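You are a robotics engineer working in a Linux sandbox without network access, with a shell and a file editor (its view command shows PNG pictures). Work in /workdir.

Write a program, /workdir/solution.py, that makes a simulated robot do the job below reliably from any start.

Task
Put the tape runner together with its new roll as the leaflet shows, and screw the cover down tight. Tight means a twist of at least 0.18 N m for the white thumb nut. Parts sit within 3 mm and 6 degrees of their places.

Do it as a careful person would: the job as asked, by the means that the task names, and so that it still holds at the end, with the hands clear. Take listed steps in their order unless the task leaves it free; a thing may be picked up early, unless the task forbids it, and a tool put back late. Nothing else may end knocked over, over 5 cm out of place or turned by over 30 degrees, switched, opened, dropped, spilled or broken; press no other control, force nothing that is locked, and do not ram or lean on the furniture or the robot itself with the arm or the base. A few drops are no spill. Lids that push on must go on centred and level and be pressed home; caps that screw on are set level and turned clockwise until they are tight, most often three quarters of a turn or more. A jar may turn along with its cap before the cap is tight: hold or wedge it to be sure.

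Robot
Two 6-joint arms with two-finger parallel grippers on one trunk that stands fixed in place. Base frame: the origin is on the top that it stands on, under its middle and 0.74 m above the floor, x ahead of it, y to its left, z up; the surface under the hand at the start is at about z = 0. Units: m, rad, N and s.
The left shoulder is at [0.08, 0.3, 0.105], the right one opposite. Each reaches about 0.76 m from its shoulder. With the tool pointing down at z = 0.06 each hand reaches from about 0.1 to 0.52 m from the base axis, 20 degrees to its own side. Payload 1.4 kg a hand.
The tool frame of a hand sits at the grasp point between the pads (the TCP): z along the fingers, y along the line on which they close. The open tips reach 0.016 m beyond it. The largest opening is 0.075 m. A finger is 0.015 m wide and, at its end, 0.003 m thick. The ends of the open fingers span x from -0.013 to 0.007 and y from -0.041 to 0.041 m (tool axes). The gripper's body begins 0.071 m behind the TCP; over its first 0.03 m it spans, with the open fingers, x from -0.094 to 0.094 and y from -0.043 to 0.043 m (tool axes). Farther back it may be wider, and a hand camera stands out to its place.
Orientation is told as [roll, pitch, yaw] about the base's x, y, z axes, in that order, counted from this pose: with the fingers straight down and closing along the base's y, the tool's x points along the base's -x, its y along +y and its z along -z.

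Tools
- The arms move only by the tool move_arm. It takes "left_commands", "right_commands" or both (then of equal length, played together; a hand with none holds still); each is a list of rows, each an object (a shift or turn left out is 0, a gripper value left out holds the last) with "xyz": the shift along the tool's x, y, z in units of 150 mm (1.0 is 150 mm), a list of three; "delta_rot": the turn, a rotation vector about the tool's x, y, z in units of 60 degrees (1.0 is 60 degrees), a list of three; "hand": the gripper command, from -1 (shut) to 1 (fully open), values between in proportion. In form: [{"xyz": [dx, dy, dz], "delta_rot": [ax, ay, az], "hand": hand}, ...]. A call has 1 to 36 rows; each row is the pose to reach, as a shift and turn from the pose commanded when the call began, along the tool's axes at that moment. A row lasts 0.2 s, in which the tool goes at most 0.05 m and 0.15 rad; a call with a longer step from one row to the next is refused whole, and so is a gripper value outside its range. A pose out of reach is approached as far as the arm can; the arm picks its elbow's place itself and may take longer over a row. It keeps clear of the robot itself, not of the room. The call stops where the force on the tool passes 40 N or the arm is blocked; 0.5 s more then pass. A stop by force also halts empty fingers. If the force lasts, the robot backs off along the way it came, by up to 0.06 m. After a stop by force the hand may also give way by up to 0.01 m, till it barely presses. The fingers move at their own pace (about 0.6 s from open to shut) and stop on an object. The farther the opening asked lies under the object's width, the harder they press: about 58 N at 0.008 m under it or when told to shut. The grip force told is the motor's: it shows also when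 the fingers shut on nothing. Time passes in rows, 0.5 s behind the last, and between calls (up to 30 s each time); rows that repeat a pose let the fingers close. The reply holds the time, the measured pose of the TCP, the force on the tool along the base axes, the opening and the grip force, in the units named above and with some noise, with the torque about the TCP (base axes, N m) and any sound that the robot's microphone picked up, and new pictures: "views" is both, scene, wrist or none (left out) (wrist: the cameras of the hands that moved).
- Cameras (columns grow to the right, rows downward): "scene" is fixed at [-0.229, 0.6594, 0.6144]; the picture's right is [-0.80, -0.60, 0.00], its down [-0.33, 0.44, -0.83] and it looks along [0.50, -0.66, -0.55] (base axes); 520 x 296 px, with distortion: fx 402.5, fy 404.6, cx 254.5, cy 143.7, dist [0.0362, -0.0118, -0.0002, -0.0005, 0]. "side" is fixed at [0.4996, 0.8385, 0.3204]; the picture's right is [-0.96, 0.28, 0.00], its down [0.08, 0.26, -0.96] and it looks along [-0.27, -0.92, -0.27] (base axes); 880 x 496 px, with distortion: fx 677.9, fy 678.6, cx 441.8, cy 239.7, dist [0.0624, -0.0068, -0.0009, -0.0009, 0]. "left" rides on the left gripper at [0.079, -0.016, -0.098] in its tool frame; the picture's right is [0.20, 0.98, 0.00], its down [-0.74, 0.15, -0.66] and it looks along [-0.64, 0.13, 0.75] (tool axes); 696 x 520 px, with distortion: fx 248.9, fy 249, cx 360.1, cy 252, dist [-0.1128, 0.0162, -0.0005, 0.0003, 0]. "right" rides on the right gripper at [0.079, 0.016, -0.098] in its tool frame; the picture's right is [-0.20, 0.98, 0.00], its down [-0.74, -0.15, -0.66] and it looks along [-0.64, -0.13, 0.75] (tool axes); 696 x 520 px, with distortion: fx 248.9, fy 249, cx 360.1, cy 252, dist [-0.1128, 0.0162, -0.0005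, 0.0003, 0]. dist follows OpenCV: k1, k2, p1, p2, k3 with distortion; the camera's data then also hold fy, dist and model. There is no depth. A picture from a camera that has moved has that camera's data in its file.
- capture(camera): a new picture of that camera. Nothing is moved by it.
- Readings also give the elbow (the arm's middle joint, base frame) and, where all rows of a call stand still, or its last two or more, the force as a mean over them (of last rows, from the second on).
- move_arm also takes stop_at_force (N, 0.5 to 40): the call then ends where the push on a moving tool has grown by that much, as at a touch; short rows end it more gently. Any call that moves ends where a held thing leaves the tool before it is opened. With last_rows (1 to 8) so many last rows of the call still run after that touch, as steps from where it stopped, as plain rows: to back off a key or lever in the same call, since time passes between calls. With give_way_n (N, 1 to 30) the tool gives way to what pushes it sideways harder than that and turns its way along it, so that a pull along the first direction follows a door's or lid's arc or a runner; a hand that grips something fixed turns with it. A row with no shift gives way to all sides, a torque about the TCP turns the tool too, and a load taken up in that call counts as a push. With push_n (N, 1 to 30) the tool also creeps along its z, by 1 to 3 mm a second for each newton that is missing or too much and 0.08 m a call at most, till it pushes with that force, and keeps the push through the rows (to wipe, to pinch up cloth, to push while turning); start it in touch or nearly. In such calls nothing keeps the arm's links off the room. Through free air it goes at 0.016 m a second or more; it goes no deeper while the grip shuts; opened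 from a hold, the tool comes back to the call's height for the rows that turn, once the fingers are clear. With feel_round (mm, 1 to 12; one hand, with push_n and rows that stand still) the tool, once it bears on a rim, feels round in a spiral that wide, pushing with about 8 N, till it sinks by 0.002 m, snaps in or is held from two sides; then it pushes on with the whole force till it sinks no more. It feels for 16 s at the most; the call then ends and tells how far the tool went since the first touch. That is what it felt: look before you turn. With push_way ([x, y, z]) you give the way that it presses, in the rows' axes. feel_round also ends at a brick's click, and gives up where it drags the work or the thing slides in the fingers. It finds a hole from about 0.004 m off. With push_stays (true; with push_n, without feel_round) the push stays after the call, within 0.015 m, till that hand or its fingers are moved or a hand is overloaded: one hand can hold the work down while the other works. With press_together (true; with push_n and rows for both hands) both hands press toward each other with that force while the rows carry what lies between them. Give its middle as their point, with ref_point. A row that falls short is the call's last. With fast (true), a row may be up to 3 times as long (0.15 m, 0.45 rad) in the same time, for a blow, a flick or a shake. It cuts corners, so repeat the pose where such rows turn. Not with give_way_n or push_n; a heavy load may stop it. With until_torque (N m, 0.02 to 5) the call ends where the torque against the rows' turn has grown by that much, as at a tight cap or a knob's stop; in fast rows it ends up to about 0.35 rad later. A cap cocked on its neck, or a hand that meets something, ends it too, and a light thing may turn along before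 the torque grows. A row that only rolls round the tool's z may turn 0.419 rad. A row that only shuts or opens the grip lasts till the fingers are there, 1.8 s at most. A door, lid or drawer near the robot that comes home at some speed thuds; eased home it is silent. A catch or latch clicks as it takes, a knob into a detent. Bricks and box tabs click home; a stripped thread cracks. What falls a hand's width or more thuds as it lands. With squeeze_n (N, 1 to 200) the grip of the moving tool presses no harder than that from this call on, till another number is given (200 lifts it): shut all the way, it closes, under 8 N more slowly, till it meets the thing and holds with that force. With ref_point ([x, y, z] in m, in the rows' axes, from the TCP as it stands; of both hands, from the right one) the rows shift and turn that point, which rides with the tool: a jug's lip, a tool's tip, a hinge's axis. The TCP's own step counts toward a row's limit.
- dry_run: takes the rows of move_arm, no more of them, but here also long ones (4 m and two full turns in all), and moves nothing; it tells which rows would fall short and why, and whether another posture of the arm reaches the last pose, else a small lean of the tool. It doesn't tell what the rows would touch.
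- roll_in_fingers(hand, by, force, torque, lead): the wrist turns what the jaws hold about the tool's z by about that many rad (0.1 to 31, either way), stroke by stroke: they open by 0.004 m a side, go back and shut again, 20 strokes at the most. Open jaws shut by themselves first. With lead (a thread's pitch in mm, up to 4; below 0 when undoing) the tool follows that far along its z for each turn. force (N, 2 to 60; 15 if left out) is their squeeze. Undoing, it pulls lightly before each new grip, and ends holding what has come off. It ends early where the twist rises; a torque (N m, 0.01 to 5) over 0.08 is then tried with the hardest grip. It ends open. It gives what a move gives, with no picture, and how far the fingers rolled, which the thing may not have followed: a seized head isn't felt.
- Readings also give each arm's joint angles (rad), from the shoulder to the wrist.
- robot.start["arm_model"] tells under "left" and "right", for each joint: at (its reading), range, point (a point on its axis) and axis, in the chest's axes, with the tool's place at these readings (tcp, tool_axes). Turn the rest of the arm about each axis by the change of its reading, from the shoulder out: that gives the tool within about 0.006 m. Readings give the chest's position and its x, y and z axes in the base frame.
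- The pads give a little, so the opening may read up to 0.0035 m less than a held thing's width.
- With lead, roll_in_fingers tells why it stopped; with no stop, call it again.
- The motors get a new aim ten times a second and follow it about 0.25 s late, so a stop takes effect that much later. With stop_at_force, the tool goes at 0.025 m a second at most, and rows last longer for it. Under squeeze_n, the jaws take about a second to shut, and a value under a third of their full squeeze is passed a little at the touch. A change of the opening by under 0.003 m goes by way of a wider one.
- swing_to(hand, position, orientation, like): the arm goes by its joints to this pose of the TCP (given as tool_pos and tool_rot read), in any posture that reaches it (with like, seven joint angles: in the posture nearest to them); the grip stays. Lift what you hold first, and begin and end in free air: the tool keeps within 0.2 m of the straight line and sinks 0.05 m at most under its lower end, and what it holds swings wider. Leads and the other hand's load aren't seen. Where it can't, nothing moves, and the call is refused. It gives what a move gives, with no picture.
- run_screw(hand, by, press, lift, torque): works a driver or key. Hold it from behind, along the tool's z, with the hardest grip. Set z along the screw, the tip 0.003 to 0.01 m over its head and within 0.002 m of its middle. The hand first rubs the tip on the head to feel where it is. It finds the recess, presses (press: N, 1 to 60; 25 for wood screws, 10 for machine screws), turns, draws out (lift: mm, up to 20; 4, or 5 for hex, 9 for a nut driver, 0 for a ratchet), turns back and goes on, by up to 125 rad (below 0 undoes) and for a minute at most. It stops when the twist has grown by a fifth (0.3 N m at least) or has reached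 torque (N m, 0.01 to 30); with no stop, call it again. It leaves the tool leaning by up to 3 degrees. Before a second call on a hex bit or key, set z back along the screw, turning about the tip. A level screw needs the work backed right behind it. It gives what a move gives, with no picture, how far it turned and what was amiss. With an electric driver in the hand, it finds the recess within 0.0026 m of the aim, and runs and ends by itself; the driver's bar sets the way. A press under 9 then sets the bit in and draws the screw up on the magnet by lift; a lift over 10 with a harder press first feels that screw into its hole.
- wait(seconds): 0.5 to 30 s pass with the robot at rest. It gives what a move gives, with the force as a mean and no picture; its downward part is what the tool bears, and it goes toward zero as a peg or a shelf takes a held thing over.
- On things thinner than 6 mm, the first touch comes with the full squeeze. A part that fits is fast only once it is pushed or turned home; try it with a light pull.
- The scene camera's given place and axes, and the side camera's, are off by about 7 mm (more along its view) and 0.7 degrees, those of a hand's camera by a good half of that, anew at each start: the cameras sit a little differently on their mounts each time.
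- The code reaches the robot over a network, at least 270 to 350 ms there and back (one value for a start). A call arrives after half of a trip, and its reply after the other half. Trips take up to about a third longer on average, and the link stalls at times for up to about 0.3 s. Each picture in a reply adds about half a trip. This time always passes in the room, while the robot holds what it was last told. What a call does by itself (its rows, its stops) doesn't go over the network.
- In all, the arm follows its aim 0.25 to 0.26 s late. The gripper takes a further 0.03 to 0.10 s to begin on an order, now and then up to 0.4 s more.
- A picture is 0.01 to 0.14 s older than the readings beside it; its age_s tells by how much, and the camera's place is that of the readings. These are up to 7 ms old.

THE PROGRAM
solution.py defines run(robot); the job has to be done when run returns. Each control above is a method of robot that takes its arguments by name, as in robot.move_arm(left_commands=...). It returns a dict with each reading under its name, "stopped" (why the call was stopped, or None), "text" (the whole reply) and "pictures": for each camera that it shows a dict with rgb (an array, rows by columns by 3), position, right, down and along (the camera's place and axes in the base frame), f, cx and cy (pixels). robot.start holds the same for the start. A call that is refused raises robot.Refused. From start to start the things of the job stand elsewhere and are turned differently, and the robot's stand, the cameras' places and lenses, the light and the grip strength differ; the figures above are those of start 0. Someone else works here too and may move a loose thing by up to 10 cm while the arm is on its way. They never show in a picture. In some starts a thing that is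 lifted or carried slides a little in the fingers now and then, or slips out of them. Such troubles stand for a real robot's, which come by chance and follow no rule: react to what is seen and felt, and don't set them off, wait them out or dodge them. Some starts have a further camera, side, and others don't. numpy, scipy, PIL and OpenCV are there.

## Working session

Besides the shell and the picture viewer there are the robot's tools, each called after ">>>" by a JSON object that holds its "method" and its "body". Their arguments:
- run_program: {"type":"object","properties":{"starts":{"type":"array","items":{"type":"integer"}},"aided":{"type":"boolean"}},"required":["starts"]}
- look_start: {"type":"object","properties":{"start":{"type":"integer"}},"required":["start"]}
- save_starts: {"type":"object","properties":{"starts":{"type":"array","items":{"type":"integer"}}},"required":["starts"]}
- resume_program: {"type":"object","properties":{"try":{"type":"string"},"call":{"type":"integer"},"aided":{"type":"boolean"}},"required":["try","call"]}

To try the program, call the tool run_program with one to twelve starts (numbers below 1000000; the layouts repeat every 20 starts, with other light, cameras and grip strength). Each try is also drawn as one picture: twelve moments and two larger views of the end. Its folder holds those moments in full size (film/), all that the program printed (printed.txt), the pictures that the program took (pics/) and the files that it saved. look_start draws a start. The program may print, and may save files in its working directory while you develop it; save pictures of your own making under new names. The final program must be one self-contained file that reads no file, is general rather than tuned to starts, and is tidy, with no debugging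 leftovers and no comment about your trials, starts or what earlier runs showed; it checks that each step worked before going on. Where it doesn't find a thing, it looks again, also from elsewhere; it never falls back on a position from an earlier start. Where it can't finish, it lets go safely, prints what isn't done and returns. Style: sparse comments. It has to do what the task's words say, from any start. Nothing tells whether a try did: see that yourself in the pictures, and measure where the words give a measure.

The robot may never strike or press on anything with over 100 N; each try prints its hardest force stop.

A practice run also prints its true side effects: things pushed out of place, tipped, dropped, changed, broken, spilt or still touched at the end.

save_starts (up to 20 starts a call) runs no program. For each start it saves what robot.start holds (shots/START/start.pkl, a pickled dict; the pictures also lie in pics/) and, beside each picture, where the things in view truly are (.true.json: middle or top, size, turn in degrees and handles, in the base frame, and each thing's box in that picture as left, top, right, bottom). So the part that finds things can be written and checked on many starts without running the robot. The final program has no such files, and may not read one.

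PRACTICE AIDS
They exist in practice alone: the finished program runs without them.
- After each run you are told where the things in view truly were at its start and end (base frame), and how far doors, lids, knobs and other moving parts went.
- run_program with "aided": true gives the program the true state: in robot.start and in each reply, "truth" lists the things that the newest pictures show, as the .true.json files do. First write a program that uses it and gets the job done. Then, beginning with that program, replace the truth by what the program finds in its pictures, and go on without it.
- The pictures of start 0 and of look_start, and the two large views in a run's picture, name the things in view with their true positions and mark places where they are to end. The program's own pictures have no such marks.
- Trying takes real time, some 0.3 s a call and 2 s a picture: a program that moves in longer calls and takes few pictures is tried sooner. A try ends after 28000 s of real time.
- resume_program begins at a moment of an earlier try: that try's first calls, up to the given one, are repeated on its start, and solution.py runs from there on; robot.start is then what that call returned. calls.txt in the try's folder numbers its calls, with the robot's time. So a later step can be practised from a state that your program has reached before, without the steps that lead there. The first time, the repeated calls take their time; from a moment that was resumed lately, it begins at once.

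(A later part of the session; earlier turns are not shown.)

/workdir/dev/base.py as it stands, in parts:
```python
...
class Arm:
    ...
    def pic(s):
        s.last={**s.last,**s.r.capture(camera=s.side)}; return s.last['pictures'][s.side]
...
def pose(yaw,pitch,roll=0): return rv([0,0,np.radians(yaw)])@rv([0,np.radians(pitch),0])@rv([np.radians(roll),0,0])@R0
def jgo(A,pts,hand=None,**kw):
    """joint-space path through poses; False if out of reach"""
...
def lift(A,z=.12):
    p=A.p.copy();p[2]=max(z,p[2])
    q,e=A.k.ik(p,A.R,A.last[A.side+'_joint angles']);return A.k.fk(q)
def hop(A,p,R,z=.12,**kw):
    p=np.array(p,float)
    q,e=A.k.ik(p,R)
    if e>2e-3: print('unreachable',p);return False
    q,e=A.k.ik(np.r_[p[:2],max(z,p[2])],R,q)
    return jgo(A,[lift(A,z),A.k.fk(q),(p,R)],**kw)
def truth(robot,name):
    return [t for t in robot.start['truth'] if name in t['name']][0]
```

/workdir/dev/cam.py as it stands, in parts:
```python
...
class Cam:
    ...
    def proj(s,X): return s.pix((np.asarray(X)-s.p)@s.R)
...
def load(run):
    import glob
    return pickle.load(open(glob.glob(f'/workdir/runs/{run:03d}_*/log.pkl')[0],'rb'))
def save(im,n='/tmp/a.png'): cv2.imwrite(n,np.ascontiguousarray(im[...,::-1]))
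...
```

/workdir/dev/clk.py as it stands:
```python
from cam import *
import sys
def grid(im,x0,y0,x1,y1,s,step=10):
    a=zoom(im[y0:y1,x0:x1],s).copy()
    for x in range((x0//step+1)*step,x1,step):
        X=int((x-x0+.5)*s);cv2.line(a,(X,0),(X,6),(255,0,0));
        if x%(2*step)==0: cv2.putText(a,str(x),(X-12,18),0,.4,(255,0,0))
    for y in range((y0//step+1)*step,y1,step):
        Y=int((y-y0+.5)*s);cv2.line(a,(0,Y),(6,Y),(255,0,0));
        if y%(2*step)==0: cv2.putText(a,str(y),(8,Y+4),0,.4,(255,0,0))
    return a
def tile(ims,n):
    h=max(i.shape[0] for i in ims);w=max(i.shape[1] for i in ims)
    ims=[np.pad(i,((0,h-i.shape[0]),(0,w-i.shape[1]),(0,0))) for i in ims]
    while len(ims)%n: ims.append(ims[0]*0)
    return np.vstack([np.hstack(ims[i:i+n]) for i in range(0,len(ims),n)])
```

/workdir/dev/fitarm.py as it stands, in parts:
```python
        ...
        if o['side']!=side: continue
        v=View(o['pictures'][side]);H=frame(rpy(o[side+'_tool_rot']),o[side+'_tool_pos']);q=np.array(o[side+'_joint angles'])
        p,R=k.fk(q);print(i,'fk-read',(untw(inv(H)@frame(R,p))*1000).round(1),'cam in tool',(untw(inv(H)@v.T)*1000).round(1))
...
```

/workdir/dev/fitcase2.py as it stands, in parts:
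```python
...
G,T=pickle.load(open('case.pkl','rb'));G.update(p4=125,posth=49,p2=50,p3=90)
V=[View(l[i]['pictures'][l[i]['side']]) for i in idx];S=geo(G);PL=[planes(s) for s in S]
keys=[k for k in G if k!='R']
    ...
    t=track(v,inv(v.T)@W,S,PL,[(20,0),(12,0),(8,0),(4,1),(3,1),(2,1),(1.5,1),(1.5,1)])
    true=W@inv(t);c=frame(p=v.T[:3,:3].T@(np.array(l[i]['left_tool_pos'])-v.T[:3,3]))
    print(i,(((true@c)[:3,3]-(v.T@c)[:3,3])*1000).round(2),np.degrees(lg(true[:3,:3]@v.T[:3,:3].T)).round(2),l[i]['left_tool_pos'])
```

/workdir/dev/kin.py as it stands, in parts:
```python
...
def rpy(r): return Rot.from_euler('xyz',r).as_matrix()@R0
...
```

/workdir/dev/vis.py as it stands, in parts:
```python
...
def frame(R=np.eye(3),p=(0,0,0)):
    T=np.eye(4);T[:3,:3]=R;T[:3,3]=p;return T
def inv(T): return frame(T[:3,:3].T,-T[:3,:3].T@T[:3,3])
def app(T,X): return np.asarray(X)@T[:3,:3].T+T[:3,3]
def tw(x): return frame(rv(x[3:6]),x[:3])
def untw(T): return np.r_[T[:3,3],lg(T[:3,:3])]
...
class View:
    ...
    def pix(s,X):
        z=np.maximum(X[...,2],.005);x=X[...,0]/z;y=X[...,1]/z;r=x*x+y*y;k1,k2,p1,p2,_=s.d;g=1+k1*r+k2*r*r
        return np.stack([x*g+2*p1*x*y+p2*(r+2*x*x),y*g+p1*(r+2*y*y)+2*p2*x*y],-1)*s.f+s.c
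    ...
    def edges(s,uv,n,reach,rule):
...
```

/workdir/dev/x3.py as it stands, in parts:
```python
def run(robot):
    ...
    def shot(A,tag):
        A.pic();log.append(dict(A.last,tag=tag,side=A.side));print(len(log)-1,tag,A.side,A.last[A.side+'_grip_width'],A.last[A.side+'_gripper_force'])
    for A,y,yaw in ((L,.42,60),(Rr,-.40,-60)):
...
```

View /tmp/a.png

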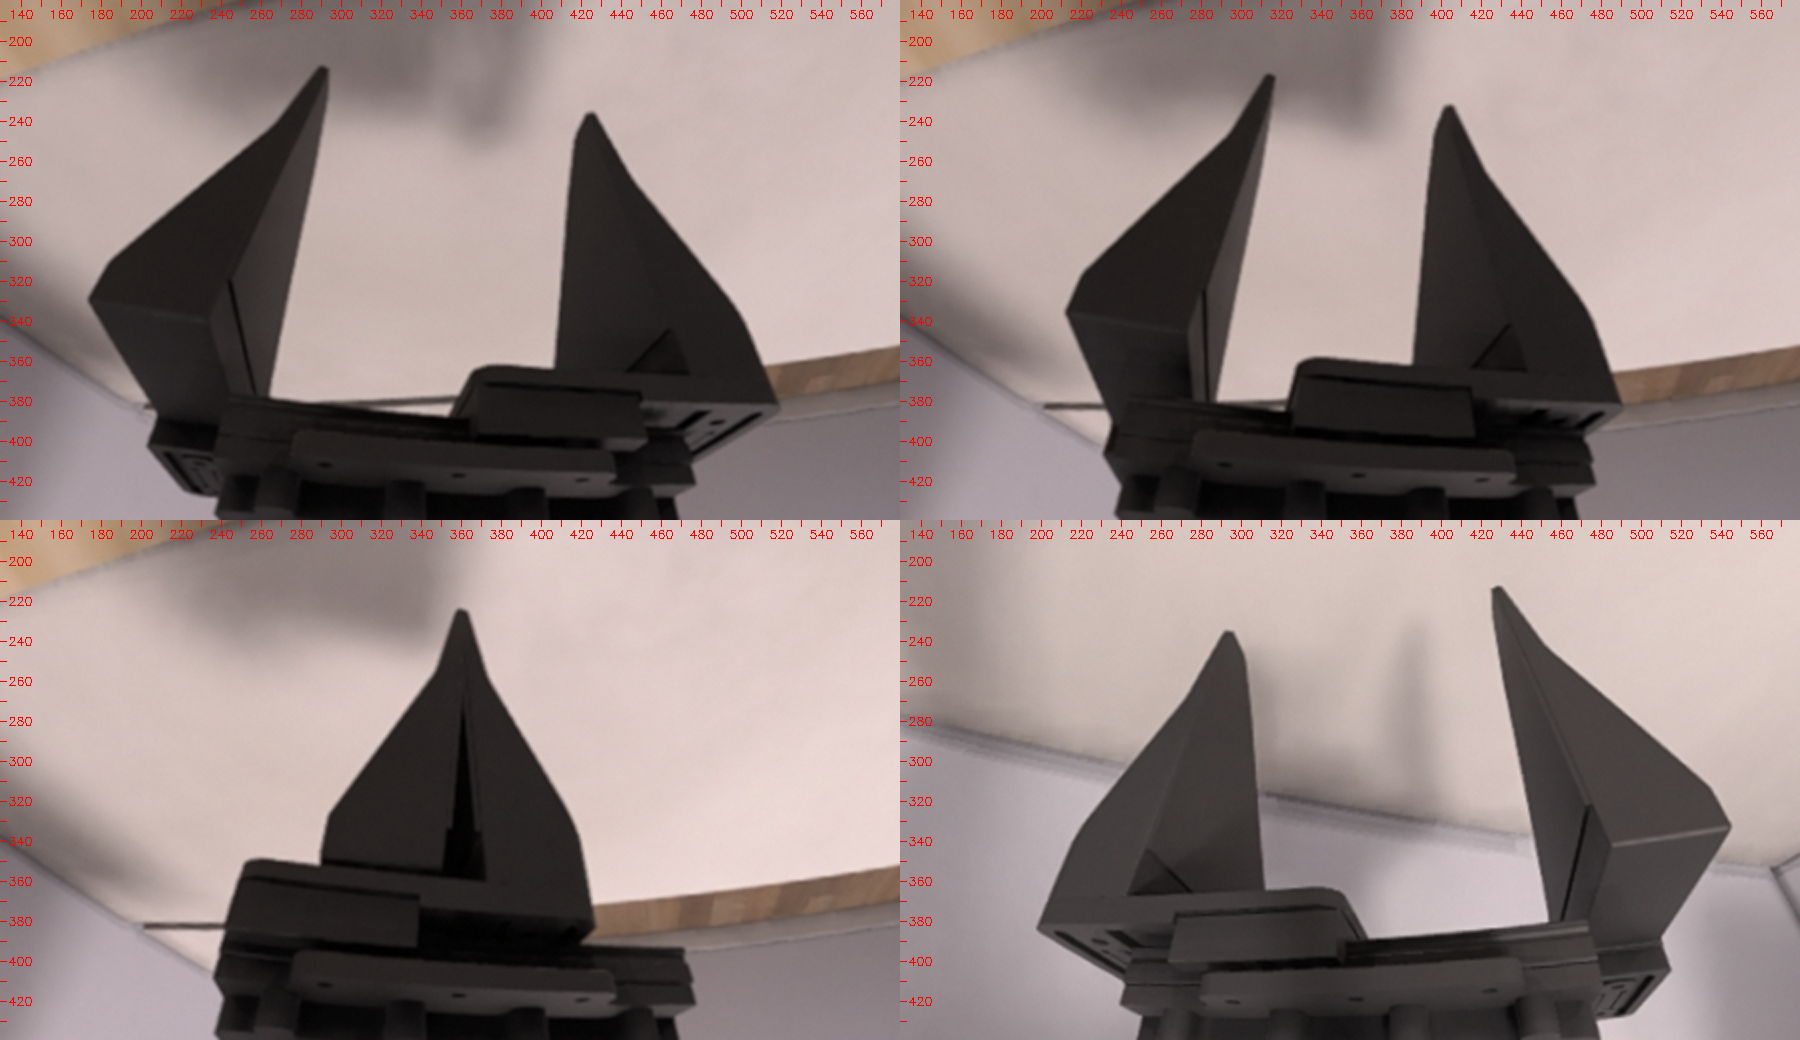

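```bash
cd /workdir/dev; export OMP_NUM_THREADS=1; cat > fitfing.py <<'E'
from vis import *
from kin import rpy
import pickle,glob
from cam import save,zoom
from clk import tile
from scipy.optimize import least_squares
from scipy.sparse import lil_matrix
cams=[]
def mk(o,side):
    v=View(o['pictures'][side]);H=frame(rpy(o[side+'_tool_rot']),o[side+'_tool_pos']);v.C=inv(H)@v.T;v.w=o[side+'_grip_width'];v.m=1 if side=='left' else -1;return v
for f in sorted(glob.glob('../runs/005_*/log.pkl')):
    l=pickle.load(open(f,'rb'))
    for side in ('left','right'):
        vs=[mk(o,side) for o in l if o['side']==side][:3];cams.append(vs)
for s in range(20):
    o=pickle.load(open(f'../shots/{s}/start.pkl','rb'))
    for side in ('left','right'): cams.append([mk(o,side)])
CN={}
for m in (1,-1):
    Cs=[v.C for c in cams for v in c if v.m==m];CN[m]=Cs[0]@tw(np.mean([untw(inv(Cs[0])@c) for c in Cs],0));print(m,CN[m].round(4),np.std([untw(inv(Cs[0])@c) for c in Cs],0))
cl=[[(208,386),(235,390)],[(174,329),(212.5,335)],[(184,310),(222,315)],[(267,242),(295,246)],[(289,212),(312.5,216)],[(294,213),(317,218)],[(293,228),(316,232)],[(264,377),(288,380)],
[(407,361),(386,361)],[(416,250),(396,247)],[(422,236),(401,233)],[(428,236),(406.5,232)],[(446,269),(423,266)],[(500,336),(473,333)],[(519,382),(490,381)]]
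sg=np.array([-1]*8+[1]*7)
def place(P,v):
    Q=P.copy();Q[:,1]=(P[:,1]+v.w/2)*sg*v.m;return Q
v0,v1=cams[0][:2];cl=np.array(cl,float)
def f(x):
    P=x.reshape(-1,3);return np.r_[np.concatenate([(v.pix(app(inv(CN[1]),place(P,v)))-cl[:,k]).ravel() for k,v in enumerate((v0,v1))])]
P=least_squares(f,np.tile([0,0,-.02],15)).x.reshape(-1,3)
segs=[(i,i+1) for i in range(14) if i!=7]
def dark(i,o): return (i.max(-1)<110)*(o.max(-1)>1.6*i.max(-1))*1.
def meas(v,M,P,reach):
    Q=place(P,v);T=inv(CN[v.m]@M);I=[];w=[]
    for i,j in segs:
        L=np.linalg.norm(np.diff(v.pix(app(T,Q[[i,j]])),axis=0));n=max(2,int(L/4));ww=np.linspace(min(.35,2.5/L),1-min(.35,2.5/L),n)
        if i==0: ww=ww[ww>.2]
        if i==6: ww=ww[ww<.92]
        if i==8: ww=ww[ww>.08]
        I+=[i]*len(ww);w+=list(ww)
    I=np.array(I);w=np.array(w)[:,None];X=Q[I]*(1-w)+Q[I+1]*w
    uv=v.pix(app(T,X));d=v.pix(app(T,X+.01*(Q[I+1]-Q[I])))-uv;n=d[:,::-1]*[1,-1]/np.linalg.norm(d,axis=1)[:,None]*v.m
    t,q=v.edges(uv,n,reach,dark);return I,w,uv+t[:,None]*n,n,q
def res(v,M,P,m):
    I,w,uv,n,q=m;Q=place(P,v);return ((v.pix(app(inv(CN[v.m]@M),Q[I]*(1-w)+Q[I+1]*w))-uv)*n).sum(1)*q
sig=np.r_[[.003]*3,[.005]*3]
Xs=[]
for c in cams:
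    x=np.zeros(6)
    for reach in (25,15,8,4,3):
        ms=[meas(v,tw(x),P,reach) for v in c]
        x=least_squares(lambda x:np.concatenate([res(v,tw(x),P,m) for v,m in zip(c,ms)]+[x/sig*reach*.5]),x,loss='cauchy',f_scale=reach/4,x_scale=sig).x
    Xs.append(x)
Xs=np.array(Xs)
for it in range(5):
    MS=[[meas(v,tw(x),P,4 if it<2 else 2) for v in c] for c,x in zip(cams,Xs)];P0=P.copy()
    def blk(k,x,P): return np.concatenate([res(v,tw(x),P,m) for v,m in zip(cams[k],MS[k])])
    for gn in range(4):
        N=45+6*len(cams);A=np.zeros((N,N));b=np.zeros(N);al=[]
        for k in range(len(cams)):
            r=blk(k,Xs[k],P);al.append(r);J=np.array([(blk(k,Xs[k],P+1e-6*e.reshape(-1,3))-r)/1e-6 for e in np.eye(45)]+[(blk(k,Xs[k]+1e-6*e,P)-r)/1e-6 for e in np.eye(6)]).T
            W=1/(1+(r/.3)**2)/.4**2;ii=np.r_[:45,45+6*k:51+6*k];A[np.ix_(ii,ii)]+=J.T@(J*W[:,None]);b[ii]+=J.T@(W*r)
        pr=np.r_[[.002]*45,np.tile(sig,len(cams))]**-2;A+=np.diag(pr);b+=pr*np.r_[(P-P0).ravel(),Xs.ravel()]
        d=-np.linalg.solve(A,b);P=P+d[:45].reshape(-1,3);Xs=Xs+d[45:].reshape(-1,6)
    al=np.concatenate(al);print(np.median(np.abs(al[al!=0])),np.mean(al==0),np.mean(np.abs(al)>.5))
print((P*1000).round(2).tolist());print('mean',(Xs.mean(0)*1000).round(2),'std',(Xs.std(0)*1000).round(2));print((Xs[8:10]*1000).round(1))
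print((Xs[[0,10,1,11,2,28,3,29]]*1000).round(1))
pickle.dump((P,CN),open('fing.pkl','wb'))
E
time python3 fitfing.py
```

```text
1 [[ 2.030e-01 -7.388e-01 -6.426e-01  7.870e-02]
 [ 9.792e-01  1.533e-01  1.330e-01 -1.630e-02]
 [ 3.000e-04 -6.562e-01  7.546e-01 -9.820e-02]
 [ 0.000e+00  0.000e+00  0.000e+00  1.000e+00]] [0.00024549 0.0003627  0.0003229  0.00103747 0.00111888 0.00094205]
-1 [[-2.031e-01 -7.385e-01 -6.429e-01  7.850e-02]
 [ 9.791e-01 -1.529e-01 -1.337e-01  1.630e-02]
 [ 4.000e-04 -6.567e-01  7.541e-01 -9.780e-02]
 [ 0.000e+00  0.000e+00  0.000e+00  1.000e+00]] [0.0002527  0.0002492  0.0005577  0.00088507 0.00090822 0.00112455]
0.08524703238412717 0.030480129473116346 0.03227836720014386
0.07432762796304221 0.03197570560914612 0.03135048231511254
0.07345028532921347 0.033544473191185656 0.02578285306450174
0.07328080532155085 0.034812103900740875 0.025975185218245114
0.07359267973413836 0.03419948209661577 0.023216358603446736
[[-51.16, 24.8, -61.7], [5.21, 25.22, -61.45], [5.18, 25.27, -53.65], [5.27, 7.65, -11.59], [4.95, 2.8, 16.67], [4.66, 0.01, 15.88], [-10.7, -0.29, 9.73], [-64.13, 3.19, -48.27], [-52.1, 2.17, -35.91], [-7.44, -0.23, 14.35], [4.24, 0.31, 16.52], [5.41, 2.64, 15.98], [5.69, 7.24, -11.54], [5.13, 23.24, -48.34], [3.74, 24.77, -65.98]]
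mean [ 0.16 -0.04  0.03 -0.09  3.25 -0.06] std [1.83 2.89 4.76 4.21 2.96 4.11]
[[ 1.2 -3.8  3.1 -2.6  1.4  3.7]
 [-1.6  4.6 -3.3 -2.3  4.5  3.9]]
[[ 0.4 -2.4 -6.3  0.3  3.2 -2.1]
 [ 0.5 -2.3 -6.2  1.2  2.  -2.3]
 [ 0.3 -3.4 -5.9 -8.2 -0.9 -5.2]
 [ 0.3 -3.5 -5.9 -8.1 -1.  -5. ]
 [ 1.9  0.9  7.8 -4.3  1.7 -0.2]
 [ 2.   0.9  7.8 -4.2  0.9  0.2]
 [ 2.   0.6  4.6 -9.4  3.5  3.5]
 [ 1.9  0.6  4.6 -9.   3.9  3. ]]
real	0m11.603s
user	0m10.979s
sys	0m0.524s
```

```bash
cd /workdir/dev
cat > x4.py <<'E'
def run(robot):
    L=Arm(robot,'left');Rr=Arm(robot,'right');log=[]
    def shot(A,name,yaw,pitch,back,h):
        tgt=truth(robot,name)['centre']
        R=pose(yaw,pitch);f=np.array([np.cos(np.radians(yaw)),np.sin(np.radians(yaw)),0])
        cam=np.array([tgt[0],tgt[1],h])-back*f
        p=cam-R@np.array([.079,0,-.098])
        if hop(A,p,R,z=.10):
            A.pic();log.append(dict(A.last,tag=name,side=A.side));print(len(log)-1,name,A.side,yaw,pitch,p.round(3))
    for n,yaw in (('large',0),('new tape',-10),('red',-20)):
        shot(L,n,yaw,-20,.045,.115);shot(L,n,yaw,-55,.075,.06)
    jgo(L,[lift(L),([.25,.3,.13],pose(0,0))])
    for n,yaw in (('small',20),('black',60),('green',40),('nut',0)):
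        shot(Rr,n,yaw,-20,.045,.115);shot(Rr,n,yaw,-55,.075,.06)
    jgo(Rr,[lift(Rr),([.25,-.3,.13],pose(0,0))])
    shot(L,'cover',-80,-50,.17,.09)
    pickle.dump(log,open('log.pkl','wb'))
E
cat base.py x4.py > ../solution.py
```

```text
(no output)
```

>>> {"method": "run_program", "body": {"starts": [18], "aided": true}}

```text
start 18: the program ran to its end; ended at 100 s after 32 calls; force stops 0; side effects: none; picture: runs/006_start18/film.png
truly, at the start (base frame, m): tape runner case middle [0.33, -0.002, 0.033], turned -90.0 degrees; large drive wheel middle [0.347, 0.329, 0.013], turned -63.0 degrees; small drive wheel middle [0.248, -0.106, 0.021], turned 167.0 degrees; new tape roll middle [0.47, 0.228, 0.016], turned 159.0 degrees; red winding spool middle [0.461, 0.144, 0.016], turned -10.0 degrees; black nose roller middle [0.202, 0.028, 0.01], turned 124.0 degrees; green guide roller middle [0.226, -0.052, 0.018], turned -8.0 degrees; tape runner cover middle [0.445, -0.121, 0.031], turned -90.0 degrees; white thumb nut middle [0.426, -0.255, 0.015], turned -138.0 degrees; runner project board middle [0.37, -0.01, 0.004], turned -90.0 degrees; leaflet middle [0.635, -0.01, 0.133], turned -90.0 degrees
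truly, at the end (base frame, m): tape runner case middle [0.33, -0.001, 0.033], turned -90.0 degrees; large drive wheel middle [0.347, 0.329, 0.013], turned -63.0 degrees; small drive wheel middle [0.248, -0.106, 0.021], turned 167.0 degrees; new tape roll middle [0.47, 0.228, 0.016], turned 159.0 degrees; red winding spool middle [0.461, 0.144, 0.016], turned -10.0 degrees; black nose roller middle [0.202, 0.028, 0.01], turned 124.0 degrees; green guide roller middle [0.226, -0.052, 0.018], turned -7.0 degrees; tape runner cover middle [0.453, -0.034, 0.031], turned -92.0 degrees; white thumb nut middle [0.426, -0.255, 0.015], turned -138.0 degrees; runner project board middle [0.37, -0.01, 0.004], turned -90.0 degrees; leaflet middle [0.635, -0.01, 0.133], turned -90.0 degrees
0 large left 0 -20 [0.41  0.329 0.05 ]
1 large left 0 -55 [0.398 0.329 0.069]
2 new tape left -10 -20 [0.532 0.217 0.05 ]
3 new tape left -10 -55 [0.52  0.219 0.069]
4 red left -20 -20 [0.52  0.123 0.05 ]
5 red left -20 -55 [0.509 0.127 0.069]
6 small right 20 -20 [ 0.307 -0.085  0.05 ]
7 small right 20 -55 [ 0.296 -0.089  0.069]
8 black right 60 -20 [0.233 0.082 0.05 ]
9 black right 60 -55 [0.227 0.072 0.069]
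10 green right 40 -20 [ 0.274 -0.012  0.05 ]
11 green right 40 -55 [ 0.265 -0.019  0.069]
12 nut right 0 -20 [ 0.489 -0.255  0.05 ]
13 nut right 0 -55 [ 0.477 -0.255  0.069]
14 cover left -80 -50 [ 0.437 -0.078  0.088]
```

```bash
cd /workdir/dev; python3 -c "
from clk import *
l=load(6);ims=[]
for o in l:
    c=Cam(o['pictures'][o['side']]);t=[t for t in o['truth'] if o['tag'] in t['name']][0];u=c.proj(t['centre']);r=int(min(150,max(t['size'])*250/np.linalg.norm(c.p-t['centre'])*.7+35))
    im=cv2.getRectSubPix(c.rgb,(2*r,2*r),tuple(map(float,u)));ims.append(cv2.resize(im[::-1,::-1],(340,340),interpolation=cv2.INTER_CUBIC))
save(tile(ims,5))
"
```

```text
(no output)
```

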